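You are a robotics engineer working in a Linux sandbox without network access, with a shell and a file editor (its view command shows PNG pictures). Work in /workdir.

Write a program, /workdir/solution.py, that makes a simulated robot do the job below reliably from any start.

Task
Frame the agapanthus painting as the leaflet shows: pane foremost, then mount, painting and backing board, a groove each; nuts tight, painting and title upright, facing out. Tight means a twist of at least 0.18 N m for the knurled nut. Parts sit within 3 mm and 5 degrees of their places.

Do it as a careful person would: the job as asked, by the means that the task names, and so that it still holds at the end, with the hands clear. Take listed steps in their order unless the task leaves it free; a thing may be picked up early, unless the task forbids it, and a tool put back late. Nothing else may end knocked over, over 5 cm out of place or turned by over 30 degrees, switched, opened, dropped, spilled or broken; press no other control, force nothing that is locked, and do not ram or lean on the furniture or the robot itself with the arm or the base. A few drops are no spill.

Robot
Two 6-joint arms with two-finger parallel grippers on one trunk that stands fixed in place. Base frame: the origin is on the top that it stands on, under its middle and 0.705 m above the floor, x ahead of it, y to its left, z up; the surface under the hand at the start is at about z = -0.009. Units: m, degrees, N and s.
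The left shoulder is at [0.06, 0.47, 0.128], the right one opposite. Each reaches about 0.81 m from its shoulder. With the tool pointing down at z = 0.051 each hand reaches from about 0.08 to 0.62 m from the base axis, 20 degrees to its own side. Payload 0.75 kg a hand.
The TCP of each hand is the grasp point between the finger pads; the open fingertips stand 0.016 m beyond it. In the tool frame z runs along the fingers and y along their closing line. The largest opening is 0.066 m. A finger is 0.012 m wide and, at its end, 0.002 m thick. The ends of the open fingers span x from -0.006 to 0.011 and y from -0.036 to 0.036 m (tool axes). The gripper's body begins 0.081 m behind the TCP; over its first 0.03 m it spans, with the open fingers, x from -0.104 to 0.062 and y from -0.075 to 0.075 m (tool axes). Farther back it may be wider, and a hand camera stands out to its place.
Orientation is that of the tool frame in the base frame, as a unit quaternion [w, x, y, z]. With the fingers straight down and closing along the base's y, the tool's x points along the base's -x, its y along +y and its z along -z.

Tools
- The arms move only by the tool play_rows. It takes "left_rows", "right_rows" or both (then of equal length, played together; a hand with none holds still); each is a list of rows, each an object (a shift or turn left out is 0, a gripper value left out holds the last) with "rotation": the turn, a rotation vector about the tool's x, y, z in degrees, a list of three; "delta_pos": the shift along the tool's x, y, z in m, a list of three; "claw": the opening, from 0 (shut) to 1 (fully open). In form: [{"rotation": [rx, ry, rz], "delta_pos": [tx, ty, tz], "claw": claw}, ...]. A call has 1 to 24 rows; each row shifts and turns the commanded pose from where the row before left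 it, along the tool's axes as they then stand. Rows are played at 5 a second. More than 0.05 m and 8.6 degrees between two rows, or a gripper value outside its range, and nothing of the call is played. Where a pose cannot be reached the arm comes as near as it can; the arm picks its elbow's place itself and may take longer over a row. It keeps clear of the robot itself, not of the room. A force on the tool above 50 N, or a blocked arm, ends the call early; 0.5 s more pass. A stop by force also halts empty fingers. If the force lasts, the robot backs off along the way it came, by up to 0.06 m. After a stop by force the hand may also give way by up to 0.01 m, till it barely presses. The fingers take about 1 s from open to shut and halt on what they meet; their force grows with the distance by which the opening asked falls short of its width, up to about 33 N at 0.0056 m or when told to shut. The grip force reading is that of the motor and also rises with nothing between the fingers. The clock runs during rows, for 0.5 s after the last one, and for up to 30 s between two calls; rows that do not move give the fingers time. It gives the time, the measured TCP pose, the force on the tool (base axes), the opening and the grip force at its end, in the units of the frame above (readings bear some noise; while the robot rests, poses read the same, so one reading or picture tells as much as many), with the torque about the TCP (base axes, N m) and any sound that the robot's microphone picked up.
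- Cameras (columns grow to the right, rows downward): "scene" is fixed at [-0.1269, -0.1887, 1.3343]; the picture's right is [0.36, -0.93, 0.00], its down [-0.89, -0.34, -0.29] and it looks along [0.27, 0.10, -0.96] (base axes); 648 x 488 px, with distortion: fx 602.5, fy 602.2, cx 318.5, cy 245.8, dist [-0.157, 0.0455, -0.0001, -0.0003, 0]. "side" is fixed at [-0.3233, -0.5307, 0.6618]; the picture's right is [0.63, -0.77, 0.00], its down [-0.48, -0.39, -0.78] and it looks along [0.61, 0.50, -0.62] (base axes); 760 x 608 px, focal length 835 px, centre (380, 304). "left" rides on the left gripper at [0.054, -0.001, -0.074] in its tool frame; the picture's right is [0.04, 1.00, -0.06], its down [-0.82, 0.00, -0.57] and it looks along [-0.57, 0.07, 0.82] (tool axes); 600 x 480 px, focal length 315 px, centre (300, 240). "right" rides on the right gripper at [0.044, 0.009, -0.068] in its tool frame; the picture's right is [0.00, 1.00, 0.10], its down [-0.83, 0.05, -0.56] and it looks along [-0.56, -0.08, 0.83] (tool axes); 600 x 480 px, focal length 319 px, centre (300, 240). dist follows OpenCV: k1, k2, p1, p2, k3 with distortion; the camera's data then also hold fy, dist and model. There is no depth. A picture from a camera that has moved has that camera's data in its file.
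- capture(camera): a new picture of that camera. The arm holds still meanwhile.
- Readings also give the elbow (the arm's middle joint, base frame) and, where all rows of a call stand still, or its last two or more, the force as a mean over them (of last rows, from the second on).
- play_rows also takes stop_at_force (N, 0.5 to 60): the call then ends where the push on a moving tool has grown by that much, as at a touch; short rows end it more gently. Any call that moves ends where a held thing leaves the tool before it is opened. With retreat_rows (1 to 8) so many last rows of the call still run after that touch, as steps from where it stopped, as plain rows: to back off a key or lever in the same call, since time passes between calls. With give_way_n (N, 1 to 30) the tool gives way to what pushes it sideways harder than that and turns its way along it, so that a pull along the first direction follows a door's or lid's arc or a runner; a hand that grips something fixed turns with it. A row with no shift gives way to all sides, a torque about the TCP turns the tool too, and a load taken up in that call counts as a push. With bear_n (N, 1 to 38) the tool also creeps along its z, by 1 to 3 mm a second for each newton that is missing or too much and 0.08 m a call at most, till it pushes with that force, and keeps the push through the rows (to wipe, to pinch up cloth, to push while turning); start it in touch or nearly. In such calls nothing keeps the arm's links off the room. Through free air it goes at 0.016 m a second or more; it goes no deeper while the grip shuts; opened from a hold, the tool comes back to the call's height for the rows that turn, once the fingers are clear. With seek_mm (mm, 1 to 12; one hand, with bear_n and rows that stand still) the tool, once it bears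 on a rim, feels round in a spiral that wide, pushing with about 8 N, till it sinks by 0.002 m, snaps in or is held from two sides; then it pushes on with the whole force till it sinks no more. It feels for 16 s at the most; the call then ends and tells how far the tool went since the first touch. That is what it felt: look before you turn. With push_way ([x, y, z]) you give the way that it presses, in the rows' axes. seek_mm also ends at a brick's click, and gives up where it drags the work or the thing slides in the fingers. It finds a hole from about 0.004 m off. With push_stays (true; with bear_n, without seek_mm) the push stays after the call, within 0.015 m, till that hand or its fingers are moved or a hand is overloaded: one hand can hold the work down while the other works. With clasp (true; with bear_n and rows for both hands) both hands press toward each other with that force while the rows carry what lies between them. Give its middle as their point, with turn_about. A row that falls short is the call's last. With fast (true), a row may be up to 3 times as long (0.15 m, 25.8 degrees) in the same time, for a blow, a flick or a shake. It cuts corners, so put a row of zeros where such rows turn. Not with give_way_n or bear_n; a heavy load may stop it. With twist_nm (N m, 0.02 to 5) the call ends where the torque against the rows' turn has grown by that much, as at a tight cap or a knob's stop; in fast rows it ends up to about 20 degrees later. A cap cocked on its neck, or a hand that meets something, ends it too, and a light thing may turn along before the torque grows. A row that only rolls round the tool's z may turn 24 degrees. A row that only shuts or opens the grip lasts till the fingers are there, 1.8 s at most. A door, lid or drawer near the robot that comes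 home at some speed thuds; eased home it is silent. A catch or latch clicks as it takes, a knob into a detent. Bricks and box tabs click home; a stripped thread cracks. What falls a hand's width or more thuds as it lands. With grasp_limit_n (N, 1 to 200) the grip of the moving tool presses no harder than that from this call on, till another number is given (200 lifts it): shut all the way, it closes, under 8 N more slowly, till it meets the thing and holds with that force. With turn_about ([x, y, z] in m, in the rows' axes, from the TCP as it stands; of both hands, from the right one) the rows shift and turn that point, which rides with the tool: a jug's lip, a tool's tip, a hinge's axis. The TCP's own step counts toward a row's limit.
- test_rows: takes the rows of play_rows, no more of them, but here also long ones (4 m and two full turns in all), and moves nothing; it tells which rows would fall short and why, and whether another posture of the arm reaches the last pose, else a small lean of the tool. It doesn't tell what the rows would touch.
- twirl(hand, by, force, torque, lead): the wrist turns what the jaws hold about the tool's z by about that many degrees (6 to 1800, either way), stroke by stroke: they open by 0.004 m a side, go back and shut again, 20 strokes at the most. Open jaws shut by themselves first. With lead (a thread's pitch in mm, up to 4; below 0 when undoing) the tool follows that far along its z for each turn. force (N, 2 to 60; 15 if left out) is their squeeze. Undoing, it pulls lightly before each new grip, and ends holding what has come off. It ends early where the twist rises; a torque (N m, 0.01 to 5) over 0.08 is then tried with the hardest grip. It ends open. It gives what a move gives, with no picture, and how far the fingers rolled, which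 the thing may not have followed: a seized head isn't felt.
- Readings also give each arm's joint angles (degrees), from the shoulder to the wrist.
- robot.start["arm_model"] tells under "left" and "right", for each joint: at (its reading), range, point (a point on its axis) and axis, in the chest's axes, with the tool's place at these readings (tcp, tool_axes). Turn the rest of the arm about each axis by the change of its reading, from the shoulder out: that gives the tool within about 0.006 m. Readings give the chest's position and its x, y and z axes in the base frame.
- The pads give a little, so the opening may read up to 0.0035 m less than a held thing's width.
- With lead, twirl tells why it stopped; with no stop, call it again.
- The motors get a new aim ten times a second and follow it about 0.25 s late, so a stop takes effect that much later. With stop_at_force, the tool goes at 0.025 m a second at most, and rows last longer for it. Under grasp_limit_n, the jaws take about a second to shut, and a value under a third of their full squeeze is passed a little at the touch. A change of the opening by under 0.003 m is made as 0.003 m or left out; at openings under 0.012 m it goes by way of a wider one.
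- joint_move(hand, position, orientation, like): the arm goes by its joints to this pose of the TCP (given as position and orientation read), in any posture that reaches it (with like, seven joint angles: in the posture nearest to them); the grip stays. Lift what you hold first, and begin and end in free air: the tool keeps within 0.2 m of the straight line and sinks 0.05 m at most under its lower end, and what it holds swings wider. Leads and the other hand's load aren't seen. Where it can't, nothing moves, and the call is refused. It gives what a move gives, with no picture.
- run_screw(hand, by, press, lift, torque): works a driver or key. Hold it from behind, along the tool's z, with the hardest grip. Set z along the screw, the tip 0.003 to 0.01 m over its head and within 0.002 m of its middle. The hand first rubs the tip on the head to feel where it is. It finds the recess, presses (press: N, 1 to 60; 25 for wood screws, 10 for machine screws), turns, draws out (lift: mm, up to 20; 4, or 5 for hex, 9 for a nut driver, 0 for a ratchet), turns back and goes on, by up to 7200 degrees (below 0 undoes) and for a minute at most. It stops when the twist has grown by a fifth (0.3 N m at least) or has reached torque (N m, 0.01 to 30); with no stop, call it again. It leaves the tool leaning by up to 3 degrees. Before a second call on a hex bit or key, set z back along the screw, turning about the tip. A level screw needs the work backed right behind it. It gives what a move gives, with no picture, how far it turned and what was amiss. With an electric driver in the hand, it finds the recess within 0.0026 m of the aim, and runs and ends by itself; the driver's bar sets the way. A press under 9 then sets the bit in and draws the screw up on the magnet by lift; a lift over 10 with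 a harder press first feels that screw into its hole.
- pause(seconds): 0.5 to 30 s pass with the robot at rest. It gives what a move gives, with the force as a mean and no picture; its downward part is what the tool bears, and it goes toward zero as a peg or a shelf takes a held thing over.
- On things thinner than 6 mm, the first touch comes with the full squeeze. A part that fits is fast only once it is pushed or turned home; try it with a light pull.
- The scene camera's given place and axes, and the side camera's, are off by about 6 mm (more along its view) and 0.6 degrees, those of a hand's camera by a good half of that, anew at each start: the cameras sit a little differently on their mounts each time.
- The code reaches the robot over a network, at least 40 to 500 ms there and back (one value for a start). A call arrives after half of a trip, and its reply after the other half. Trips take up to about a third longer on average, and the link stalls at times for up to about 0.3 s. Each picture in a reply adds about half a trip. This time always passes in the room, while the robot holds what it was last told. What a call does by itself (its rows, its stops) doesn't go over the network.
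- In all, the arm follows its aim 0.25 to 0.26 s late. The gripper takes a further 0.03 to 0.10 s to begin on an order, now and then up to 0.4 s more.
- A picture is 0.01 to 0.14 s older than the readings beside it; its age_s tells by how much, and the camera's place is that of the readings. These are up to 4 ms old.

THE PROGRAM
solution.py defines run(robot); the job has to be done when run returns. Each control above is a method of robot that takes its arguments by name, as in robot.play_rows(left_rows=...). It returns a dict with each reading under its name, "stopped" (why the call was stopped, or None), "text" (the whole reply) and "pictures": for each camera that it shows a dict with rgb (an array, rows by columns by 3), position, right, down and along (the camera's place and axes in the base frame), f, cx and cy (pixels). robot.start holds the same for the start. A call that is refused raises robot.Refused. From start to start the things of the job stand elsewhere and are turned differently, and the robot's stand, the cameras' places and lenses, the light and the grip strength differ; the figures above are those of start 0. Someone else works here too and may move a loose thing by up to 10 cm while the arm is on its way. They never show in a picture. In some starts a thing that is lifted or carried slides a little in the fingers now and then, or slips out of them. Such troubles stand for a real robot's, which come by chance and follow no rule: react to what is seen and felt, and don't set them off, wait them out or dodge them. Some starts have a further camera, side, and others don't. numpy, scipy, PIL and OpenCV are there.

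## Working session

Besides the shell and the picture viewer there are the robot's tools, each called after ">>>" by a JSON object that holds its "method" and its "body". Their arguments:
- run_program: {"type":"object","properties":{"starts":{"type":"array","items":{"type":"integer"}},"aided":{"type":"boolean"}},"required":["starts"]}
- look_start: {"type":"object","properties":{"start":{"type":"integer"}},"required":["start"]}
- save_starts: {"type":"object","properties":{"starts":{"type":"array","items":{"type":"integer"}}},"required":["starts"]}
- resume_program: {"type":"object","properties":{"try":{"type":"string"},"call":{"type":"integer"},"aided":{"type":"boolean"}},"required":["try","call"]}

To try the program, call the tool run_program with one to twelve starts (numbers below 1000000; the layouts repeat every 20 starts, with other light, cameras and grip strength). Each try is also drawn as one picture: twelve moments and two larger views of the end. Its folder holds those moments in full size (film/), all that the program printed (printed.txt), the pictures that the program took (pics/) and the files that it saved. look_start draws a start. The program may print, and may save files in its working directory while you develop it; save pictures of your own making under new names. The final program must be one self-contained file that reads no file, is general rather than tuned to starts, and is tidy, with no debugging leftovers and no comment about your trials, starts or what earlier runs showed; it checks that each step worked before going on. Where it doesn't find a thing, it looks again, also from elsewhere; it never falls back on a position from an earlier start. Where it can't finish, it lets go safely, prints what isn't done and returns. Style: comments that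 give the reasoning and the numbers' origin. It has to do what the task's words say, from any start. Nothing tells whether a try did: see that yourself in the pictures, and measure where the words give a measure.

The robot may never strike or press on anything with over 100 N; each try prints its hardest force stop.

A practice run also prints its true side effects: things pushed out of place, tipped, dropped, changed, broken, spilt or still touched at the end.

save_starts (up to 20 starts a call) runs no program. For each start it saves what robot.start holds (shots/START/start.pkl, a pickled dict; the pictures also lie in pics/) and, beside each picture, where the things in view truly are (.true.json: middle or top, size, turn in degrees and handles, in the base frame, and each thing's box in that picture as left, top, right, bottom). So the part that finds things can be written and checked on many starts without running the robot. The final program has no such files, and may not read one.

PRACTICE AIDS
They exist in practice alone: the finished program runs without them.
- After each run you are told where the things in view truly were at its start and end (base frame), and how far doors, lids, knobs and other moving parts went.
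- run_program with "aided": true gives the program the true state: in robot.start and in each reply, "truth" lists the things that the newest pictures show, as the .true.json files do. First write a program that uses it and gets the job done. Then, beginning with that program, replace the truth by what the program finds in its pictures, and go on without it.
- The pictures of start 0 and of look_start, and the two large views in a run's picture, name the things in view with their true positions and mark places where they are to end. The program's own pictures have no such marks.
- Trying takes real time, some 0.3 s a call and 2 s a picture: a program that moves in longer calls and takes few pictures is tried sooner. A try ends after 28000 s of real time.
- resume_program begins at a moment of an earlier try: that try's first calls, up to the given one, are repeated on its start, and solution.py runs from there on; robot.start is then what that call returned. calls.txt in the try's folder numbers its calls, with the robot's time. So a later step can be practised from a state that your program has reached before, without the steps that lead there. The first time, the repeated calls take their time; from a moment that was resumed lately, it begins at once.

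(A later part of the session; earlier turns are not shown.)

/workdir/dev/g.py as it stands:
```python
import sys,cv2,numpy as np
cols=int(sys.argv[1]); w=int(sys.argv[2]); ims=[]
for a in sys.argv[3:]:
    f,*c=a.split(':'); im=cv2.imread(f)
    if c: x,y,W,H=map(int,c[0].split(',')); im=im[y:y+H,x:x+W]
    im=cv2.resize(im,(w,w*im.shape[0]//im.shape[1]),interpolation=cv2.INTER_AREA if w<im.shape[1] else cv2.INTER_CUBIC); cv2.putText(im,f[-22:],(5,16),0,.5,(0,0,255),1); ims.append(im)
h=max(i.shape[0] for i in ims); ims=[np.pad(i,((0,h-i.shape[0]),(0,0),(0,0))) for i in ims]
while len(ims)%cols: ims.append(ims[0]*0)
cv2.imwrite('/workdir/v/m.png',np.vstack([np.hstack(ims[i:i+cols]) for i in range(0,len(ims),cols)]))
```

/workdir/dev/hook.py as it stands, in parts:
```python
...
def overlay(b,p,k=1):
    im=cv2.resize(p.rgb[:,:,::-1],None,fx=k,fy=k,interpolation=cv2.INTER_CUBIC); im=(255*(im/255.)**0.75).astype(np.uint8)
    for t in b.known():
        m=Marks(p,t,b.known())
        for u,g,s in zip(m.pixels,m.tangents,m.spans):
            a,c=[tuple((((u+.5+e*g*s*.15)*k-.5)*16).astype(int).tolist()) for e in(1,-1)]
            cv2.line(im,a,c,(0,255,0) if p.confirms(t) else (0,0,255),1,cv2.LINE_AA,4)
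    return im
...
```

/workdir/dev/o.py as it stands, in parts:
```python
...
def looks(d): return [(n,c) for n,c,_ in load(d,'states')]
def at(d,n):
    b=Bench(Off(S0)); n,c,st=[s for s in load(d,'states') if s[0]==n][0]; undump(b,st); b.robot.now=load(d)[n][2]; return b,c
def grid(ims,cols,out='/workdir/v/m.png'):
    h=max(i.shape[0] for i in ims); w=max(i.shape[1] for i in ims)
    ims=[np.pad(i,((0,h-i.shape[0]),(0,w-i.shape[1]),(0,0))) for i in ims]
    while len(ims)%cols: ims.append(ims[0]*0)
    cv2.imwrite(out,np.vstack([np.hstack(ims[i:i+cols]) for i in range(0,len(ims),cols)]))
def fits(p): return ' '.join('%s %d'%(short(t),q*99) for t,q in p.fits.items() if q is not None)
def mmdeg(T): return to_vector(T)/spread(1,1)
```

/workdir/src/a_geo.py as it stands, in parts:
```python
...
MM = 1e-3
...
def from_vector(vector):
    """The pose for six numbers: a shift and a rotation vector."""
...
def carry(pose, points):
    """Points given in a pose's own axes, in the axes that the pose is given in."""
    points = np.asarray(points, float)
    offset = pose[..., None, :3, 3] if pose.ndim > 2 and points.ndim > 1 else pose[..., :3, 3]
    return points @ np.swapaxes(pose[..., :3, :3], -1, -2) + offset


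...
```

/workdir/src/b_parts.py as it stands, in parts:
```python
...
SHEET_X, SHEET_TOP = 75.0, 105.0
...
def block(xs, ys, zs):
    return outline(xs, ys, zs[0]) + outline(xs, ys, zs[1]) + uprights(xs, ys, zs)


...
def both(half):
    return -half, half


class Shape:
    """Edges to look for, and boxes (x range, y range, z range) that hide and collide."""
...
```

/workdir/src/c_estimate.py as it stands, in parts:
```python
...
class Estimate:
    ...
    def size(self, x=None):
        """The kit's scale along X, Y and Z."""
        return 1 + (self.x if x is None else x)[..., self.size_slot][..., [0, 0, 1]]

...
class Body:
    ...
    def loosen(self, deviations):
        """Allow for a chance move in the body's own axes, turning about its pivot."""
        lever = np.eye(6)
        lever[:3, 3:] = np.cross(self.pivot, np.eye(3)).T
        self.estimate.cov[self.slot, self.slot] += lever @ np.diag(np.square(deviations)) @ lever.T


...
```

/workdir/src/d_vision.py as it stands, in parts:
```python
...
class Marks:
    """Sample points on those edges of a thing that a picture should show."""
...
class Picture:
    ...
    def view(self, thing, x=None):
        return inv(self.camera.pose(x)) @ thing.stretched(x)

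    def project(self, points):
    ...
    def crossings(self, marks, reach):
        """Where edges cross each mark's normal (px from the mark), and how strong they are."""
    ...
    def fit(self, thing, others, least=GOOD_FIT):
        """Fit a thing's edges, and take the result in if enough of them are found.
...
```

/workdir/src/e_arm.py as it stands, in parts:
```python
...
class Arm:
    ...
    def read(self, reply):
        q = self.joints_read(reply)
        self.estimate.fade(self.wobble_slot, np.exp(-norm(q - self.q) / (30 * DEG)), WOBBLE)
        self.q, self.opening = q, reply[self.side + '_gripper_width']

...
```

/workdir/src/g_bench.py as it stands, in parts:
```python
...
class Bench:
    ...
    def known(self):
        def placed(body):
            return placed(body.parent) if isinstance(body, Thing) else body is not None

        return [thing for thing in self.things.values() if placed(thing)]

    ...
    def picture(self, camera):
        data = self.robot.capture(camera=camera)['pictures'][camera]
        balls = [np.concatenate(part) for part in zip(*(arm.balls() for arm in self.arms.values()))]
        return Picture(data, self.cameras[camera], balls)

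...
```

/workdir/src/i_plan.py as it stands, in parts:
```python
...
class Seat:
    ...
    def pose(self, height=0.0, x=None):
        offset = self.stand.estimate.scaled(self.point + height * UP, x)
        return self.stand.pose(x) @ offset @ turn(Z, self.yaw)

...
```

View /workdir/v/m.png

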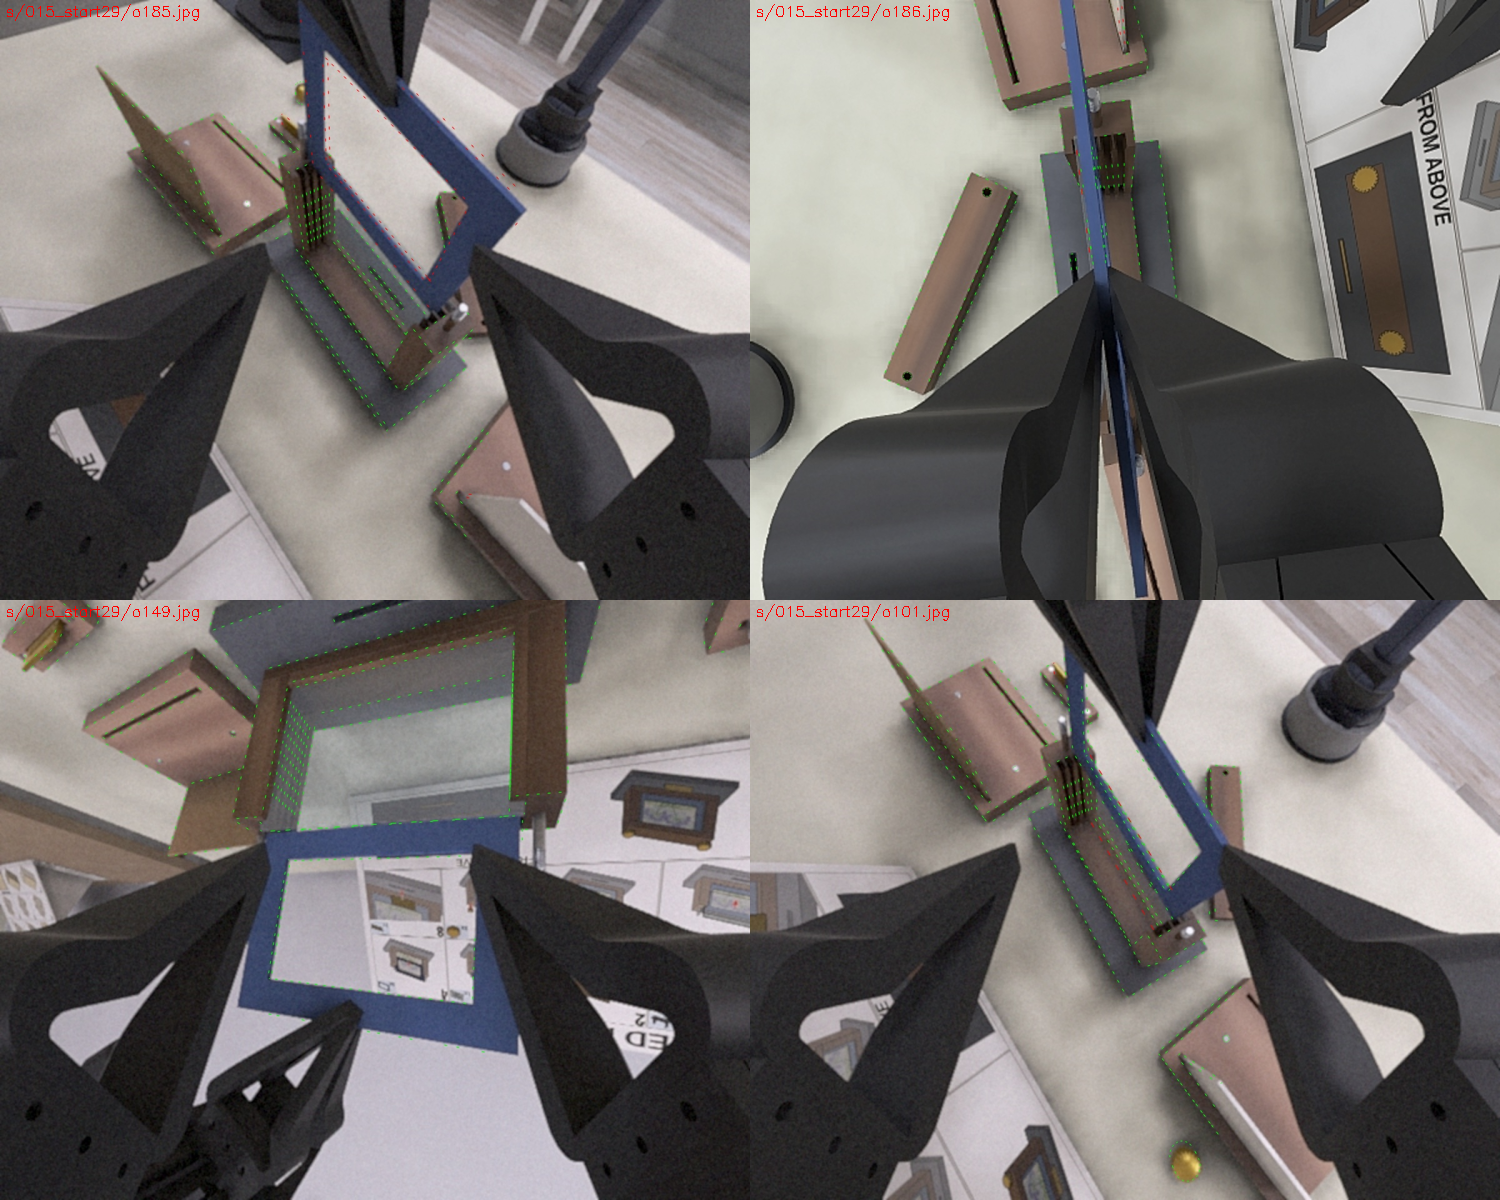

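```bash
cd /workdir && OMP_NUM_THREADS=1 python3 - <<'E'
exec(open('dev/o.py').read())
ims=[]
for n,crop in ((149,(170,160,270,220)),(185,(220,10,240,260))):
    b,c=at('015_start29',n); p=b.picture(c); t=b.things['mount']; K=b.known()
    p.fit(b.frame,K)
    for i in range(3):
        t.loosen(t.slack*1.5); r=p.fit(t,K,0.0); print(n,p.fits[t],mmdeg(inv(b.frame.pose())@t.pose()))
    im=overlay(b,p,4); x,y,w,h=[4*v for v in crop]; ims.append(im[y:y+h,x:x+w])
grid(ims,2)
E
```

```text
149 0.7216494845360825 [  1.16  -0.37 139.31  -0.41  -0.99  -0.45]
149 0.7653061224489796 [  1.19  -0.8  139.41  -1.09  -0.97  -0.7 ]
149 0.6947368421052632 [  1.24  -0.24 139.28  -0.3   -1.03  -0.39]
185 0.6355140186915887 [  4.95   0.22 133.22  -0.94  -4.56   0.78]
185 0.5934579439252337 [  4.77   0.37 133.46  -0.9   -4.53   0.61]
185 0.6 [  5.03   0.13 133.05  -0.84  -4.59   0.75]
```

View /workdir/v/m.png

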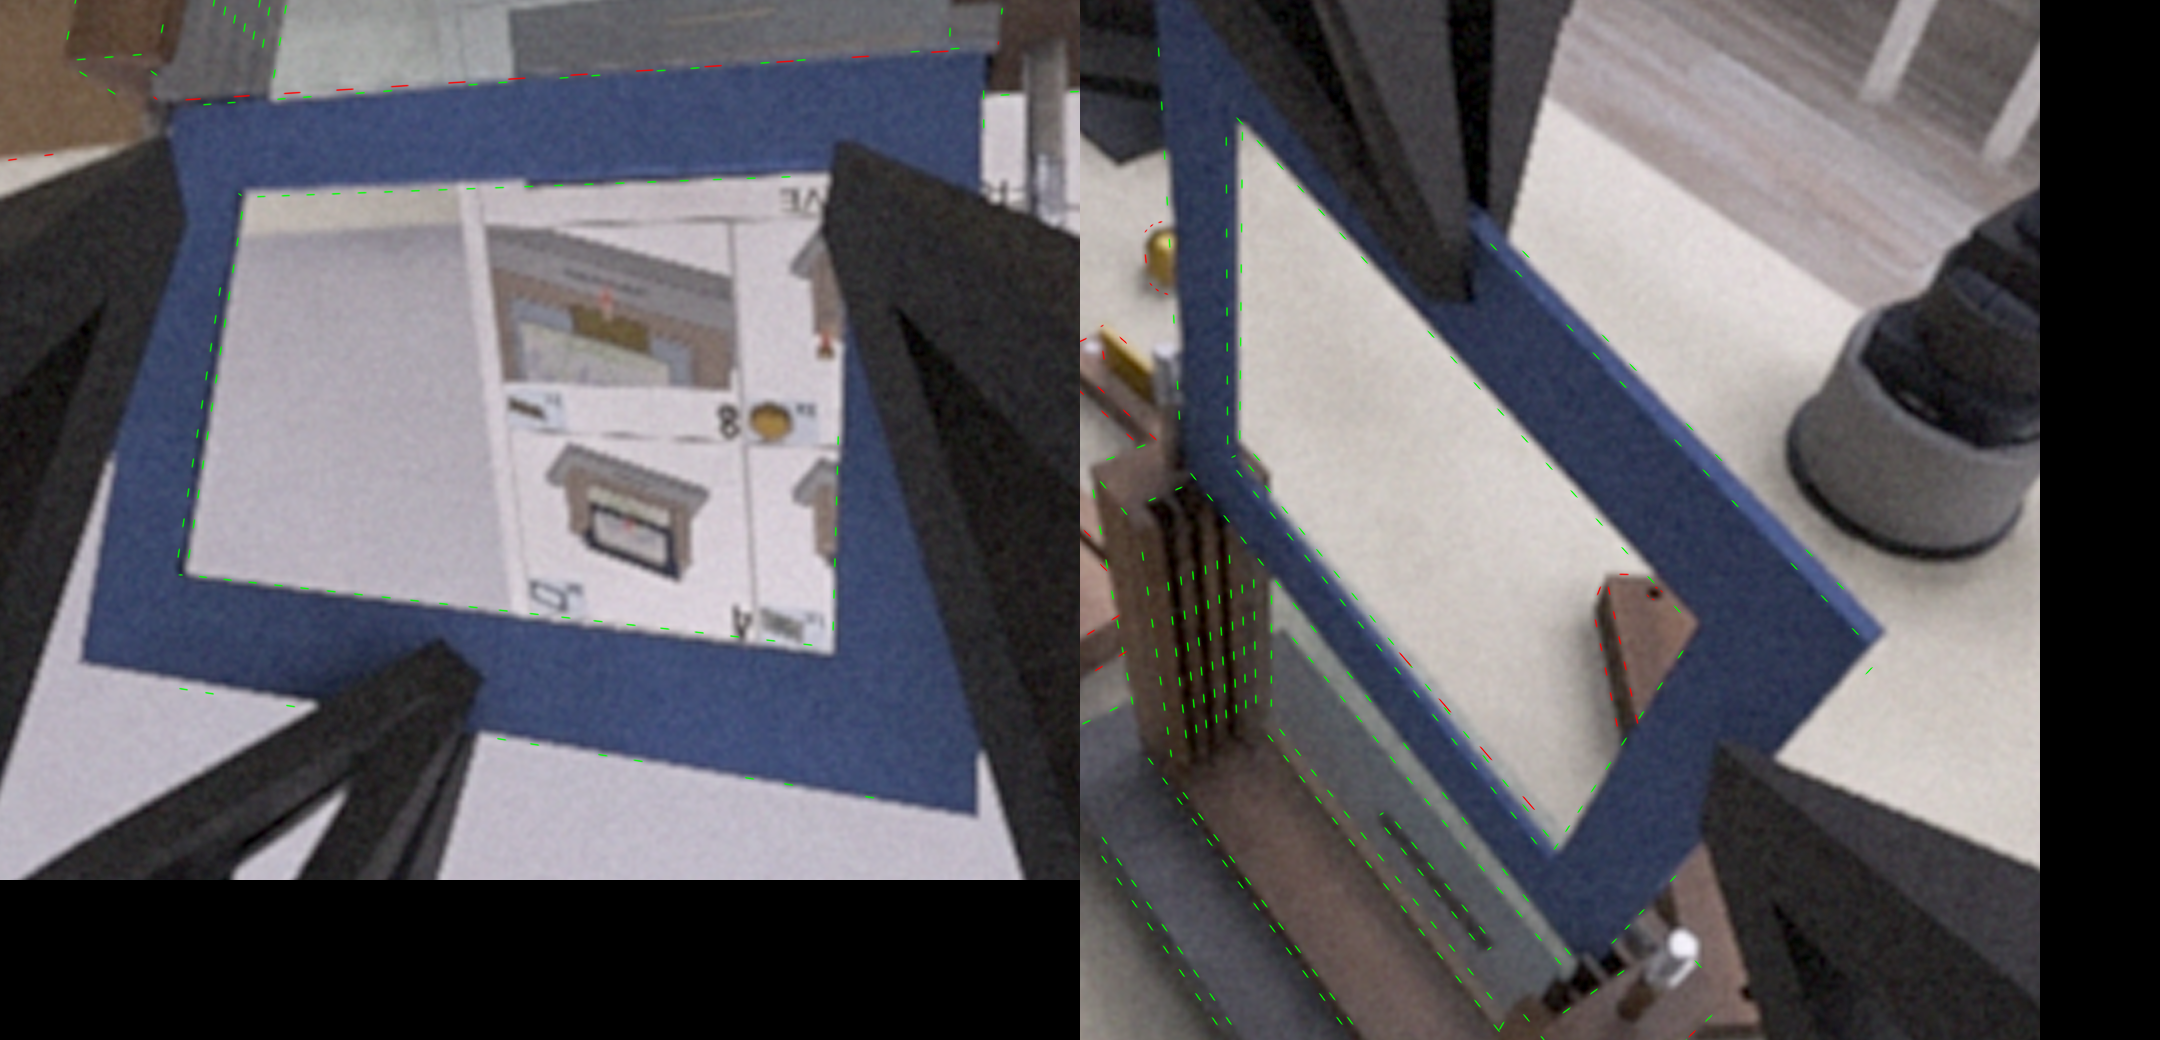

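```bash
cd /workdir && cat > /tmp/cal.py <<'E'
exec(open('dev/o.py').read())
def mshape(wx,z0,z1,ht=1.5,sx=SHEET_X):
    faces=both(ht); window_z=(z0,z1)
    bars = [(both(sx), faces, zs) for zs in ((0, z0), (z1, SHEET_TOP))]
    bars += [((end * wx, end * sx), faces, (0, SHEET_TOP)) for end in (1, -1)]
    return Shape(block(both(sx), faces, (0, SHEET_TOP)) + block(both(wx), faces, window_z), bars)
rows=[]
for d in ('015_start29','015_start32','013_start29','013_start32','013_start34'):
    H=np.zeros((5,5)); g=np.zeros(5); last=None
    for n,c in looks(d):
        b,c=at(d,n); t=b.things['mount']
        if not isinstance(t.parent,Arm) or t.parent.side==c: continue
        if last is not None and norm(b.arms[c].q-last)<.05: continue
        last=b.arms[c].q
        p=b.picture(c); K=b.known(); p.fit(b.frame,K)
        P0=np.array([55,17.5,87.5,1.5,75]); t.shape=mshape(*P0)
        for i in range(2): t.loosen(t.slack*1.5); p.fit(t,K,0.0)
        if not p.fits[t] or p.fits[t]<.55: continue
        m=Marks(p,t,K); f,s=p.crossings(m,4); i=np.arange(m.count); k=(s*np.exp(-f**2/8)).argmax(1); r=f[i,k]; ok=(s[i,k]>3)&(m.weights==1)
        V=p.view(t); pr=lambda P:((p.project(carry(V,P))-m.pixels)*m.normals).sum(1)
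        P=m.points; J=[pr(carry(from_vector(e*1e-4),P))/1e-4 for e in np.eye(6)]
        A=np.abs(P)/MM; cl=lambda a,v:(np.abs(a-v)<1e-3)
        D=[np.outer(cl(A[:,0],55)*np.sign(P[:,0]),[1,0,0]),np.outer(cl(A[:,2],17.5),[0,0,1]),np.outer(cl(A[:,2],87.5),[0,0,1]),np.outer(np.sign(P[:,1]),[0,1,0]),np.outer(cl(A[:,0],75)*np.sign(P[:,0]),[1,0,0])]
        J=np.array(J+[pr(P+x*1e-4)*10 for x in D]).T[ok]; r=r[ok]; w=np.ones(len(r))
        for it in range(5):
            x=np.linalg.solve((J.T*w)@J+np.diag([1]*6+[.01]*5),(J.T*w)@r); e=r-J@x; w=1/(1+(e/.3)**2)
        F=(J.T*w)@J+np.diag([1]*6+[0]*5); G=(J.T*w)@r; S=F[6:,:6]@inv(F[:6,:6]); H+=F[6:,6:]-S@F[:6,6:]; g+=G[6:]-S@G[:6]
        print(d,n,'%.2f'%p.fits[t],ok.sum(),x[6:],'%.2f'%np.median(abs(e)))
    print('  ==',d,P0+np.linalg.solve(H+.01*np.eye(5),g),b.estimate.size())
E
OMP_NUM_THREADS=1 python3 /tmp/cal.py
```

```text
015_start29 83 0.67 81 [ 1.4  -0.91  0.41 -0.16 -0.04] 0.08
015_start29 130 0.83 124 [-0.41  1.4   0.29 -1.43 -1.48] 0.13
015_start29 162 0.72 82 [ 0.99 -0.3   0.31 -0.35 -0.54] 0.06
  == 015_start29 [55.43 17.86 87.7   1.05 74.12] [1.   1.   1.03]
015_start32 89 0.90 19 [ 0.    0.    0.   -1.34  0.32] 0.14
015_start32 93 0.87 97 [ 0.79 -0.16 -0.1  -0.34 -0.26] 0.03
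015_start32 103 0.90 38 [ 0.   -0.05 -0.04 -0.3   0.  ] 0.05
015_start32 106 0.69 51 [ 0.33  0.    0.02 -0.97 -0.33] 0.33
  == 015_start32 [55.76 17.37 87.36  1.09 74.72] [0.95 0.95 0.91]
013_start29 141 0.69 79 [ 1.35 -0.57  0.31 -0.21  0.17] 0.05
013_start29 166 0.86 86 [ 2.95 -2.65  0.38  1.83  1.85] 0.11
  == 013_start29 [57.07 17.07 87.18  1.17 76.6 ] [1.   1.   1.03]
013_start32 133 0.90 95 [ 0.13  1.55 -0.62 -0.67 -0.2 ] 0.05
013_start32 137 0.95 55 [ 0.1   0.   -1.04 -0.33  1.11] 0.04
013_start32 144 0.91 89 [ 0.79  0.36 -0.01 -0.28 -0.28] 0.06
  == 013_start32 [55.95 17.86 87.44  1.22 75.09] [0.95 0.95 0.91]
013_start34 141 0.89 87 [ 1.39 -0.72  0.35 -0.04  0.04] 0.06
  == 013_start34 [56.39 16.78 87.85  1.46 75.04] [0.92 0.92 0.89]
```

```bash
cd /workdir && sed -i 's/P0=np.array(\[55,17.5,87.5,1.5,75\])/P0=np.array([56.2,17.2,87.8,1.25,75])/; s/cl(A\[:,0\],55)/cl(A[:,0],56.2)/; s/,17.5),/,17.2),/; s/,87.5),/,87.8),/' /tmp/cal.py && OMP_NUM_THREADS=1 python3 /tmp/cal.py & 
cd /workdir; sleep 1; for n in 'backing board' painting pane; do sed "s/things\['mount'\]/things['$n']/; s/t.shape=mshape(\*P0)/P0[3]=1.5/" /tmp/cal.py > /tmp/cal2.py; echo $n > /tmp/o_$$.txt; OMP_NUM_THREADS=1 python3 /tmp/cal2.py >> /tmp/o_$$.txt; cat /tmp/o_$$.txt >> /tmp/all.txt; done; wait; cat /tmp/all.txt; rm /tmp/all.txt
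```

```text
015_start29 83 0.88 88 [ 0.1  -0.42  0.04  0.05 -0.16] 0.07
015_start29 130 0.92 111 [-1.14  1.2  -0.08 -0.74 -1.  ] 0.11
015_start29 162 0.86 85 [-0.18  0.07 -0.   -0.1  -0.38] 0.08
  == 015_start29 [55.7  17.68 87.68  1.1  74.37] [1.   1.   1.03]
015_start32 89 0.74 45 [-0.15 -0.02  0.   -1.2   0.14] 0.11
015_start32 93 0.99 97 [-0.14  0.1  -0.2   0.26 -0.1 ] 0.03
015_start32 103 0.94 39 [ 0.   -0.03 -0.04 -0.05  0.  ] 0.04
015_start32 106 0.77 35 [ 0.   0.   0.   0.1 -0. ] 0.38
  == 015_start32 [55.86 17.41 87.46  1.17 74.74] [0.95 0.95 0.91]
013_start29 141 0.92 86 [ 0.32 -0.3   0.03  0.06  0.12] 0.05
013_start29 166 0.96 87 [0.08 0.09 0.02 0.03 0.09] 0.08
  == 013_start29 [56.28 17.29 87.72  1.22 75.03] [1.   1.   1.03]
013_start32 133 0.99 92 [-0.43  0.53 -0.13  0.03 -0.38] 0.05
013_start32 137 0.92 56 [-0.24  0.   -0.8  -0.07  1.69] 0.04
013_start32 144 0.98 92 [-0.42  0.64 -0.29 -0.03 -0.34] 0.04
  == 013_start32 [55.76 17.84 87.56  1.23 74.64] [0.95 0.95 0.91]
013_start34 141 0.96 89 [ 0.28 -0.36 -0.03  0.2   0.21] 0.05
  == 013_start34 [56.48 16.84 87.77  1.45 75.21] [0.92 0.92 0.89]
backing board
painting
pane
015_start29 40 0.95 15 [ 0.    0.    0.    1.26 -0.71] 0.12
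015_start29 44 0.86 22 [ 0.  0.  0.  0. -0.] 0.04
  == 015_start29 [56.2  17.2  87.8   2.76 74.28] [1.   1.   1.03]
015_start32 41 0.88 15 [0.   0.   0.   0.32 0.03] 0.12
015_start32 45 0.90 17 [ 0.  0.  0. -0.  0.] 0.05
  == 015_start32 [56.2  17.2  87.8   1.82 75.03] [0.95 0.95 0.91]
013_start29 208 0.94 15 [ 0.  0.  0. -0.  0.] 0.02
013_start29 212 0.95 23 [ 0.    0.    0.   -0.11 -0.35] 0.10
  == 013_start29 [56.2  17.2  87.8   1.4  74.65] [1.   1.   1.03]
013_start32 194 0.96 25 [ 0.    0.    0.   -1.47  1.23] 0.16
  == 013_start32 [56.2  17.2  87.8   0.03 76.24] [0.95 0.95 0.91]
  == 013_start34 [56.2 17.2 87.8  1.5 75. ] [0.92 0.92 0.89]Traceback (most recent call last):
  File "/tmp/cal2.py", line 29, in <module>
    print('  ==',d,P0+np.linalg.solve(H+.01*np.eye(5),g),b.estimate.size())
                   ^^
NameError: name 'P0' is not defined. Did you mean: 'S0'?
Traceback (most recent call last):
  File "/tmp/cal2.py", line 29, in <module>
    print('  ==',d,P0+np.linalg.solve(H+.01*np.eye(5),g),b.estimate.size())
                   ^^
NameError: name 'P0' is not defined. Did you mean: 'S0'?
```

```bash
cd /workdir; sed -i 's/^rows=\[\]/P0=0/' /tmp/cal.py; for n in 'backing board' painting; do sed "s/things\['mount'\]/things['$n']/; s/t.shape=mshape(\*P0)/P0[3]=1.5/" /tmp/cal.py > "/tmp/cal_$n.py"; OMP_NUM_THREADS=1 python3 "/tmp/cal_$n.py" | grep -v 015_ > "/tmp/o_$n.txt" & done; wait; cat /tmp/o_back*.txt /tmp/o_painting.txt; python3 dev/g.py 3 600 runs/015_start29/o040.jpg runs/015_start29/o044.jpg runs/015_start32/o041.jpg runs/015_start32/o045.jpg runs/015_start32/o089.jpg runs/015_start32/o126.jpg
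```

```text
013_start29 43 1.00 38 [ 0.    0.    0.   -0.01  0.01] 0.03
  == 013_start29 [56.2  17.2  87.8   1.49 75.01] [1.   1.   1.03]
013_start32 43 1.00 27 [ 0.  0.  0.  0. -0.] 0.02
013_start32 47 1.00 35 [ 0.    0.    0.   -0.07  0.13] 0.04
  == 013_start32 [56.2  17.2  87.8   1.43 75.13] [0.95 0.95 0.91]
013_start34 48 0.94 39 [ 0.    0.    0.    0.79 -0.57] 0.03
013_start34 52 1.00 42 [ 0.    0.    0.   -0.62 -0.  ] 0.04
013_start34 83 0.94 30 [ 0.    0.    0.   -0.08  0.06] 0.02
  == 013_start34 [56.2  17.2  87.8   1.78 74.01] [0.92 0.92 0.89]
013_start29 87 1.00 48 [ 0.  0.  0. -0.  0.] 0.04
013_start29 110 0.97 28 [0. 0. 0. 0. 0.] 0.07
013_start29 119 1.00 28 [ 0.  0.  0.  0. -0.] 0.24
  == 013_start29 [56.2 17.2 87.8  1.5 75. ] [1.   1.   1.03]
013_start32 92 0.99 42 [ 0.    0.    0.   -0.07  0.03] 0.03
013_start32 96 0.89 30 [ 0.  0.  0.  0. -0.] 0.07
  == 013_start32 [56.2  17.2  87.8   1.43 75.03] [0.95 0.95 0.91]
013_start34 107 0.99 70 [ 0.    0.    0.   -0.72 -0.49] 0.09
  == 013_start34 [56.2  17.2  87.8   0.79 74.52] [0.92 0.92 0.89]
```

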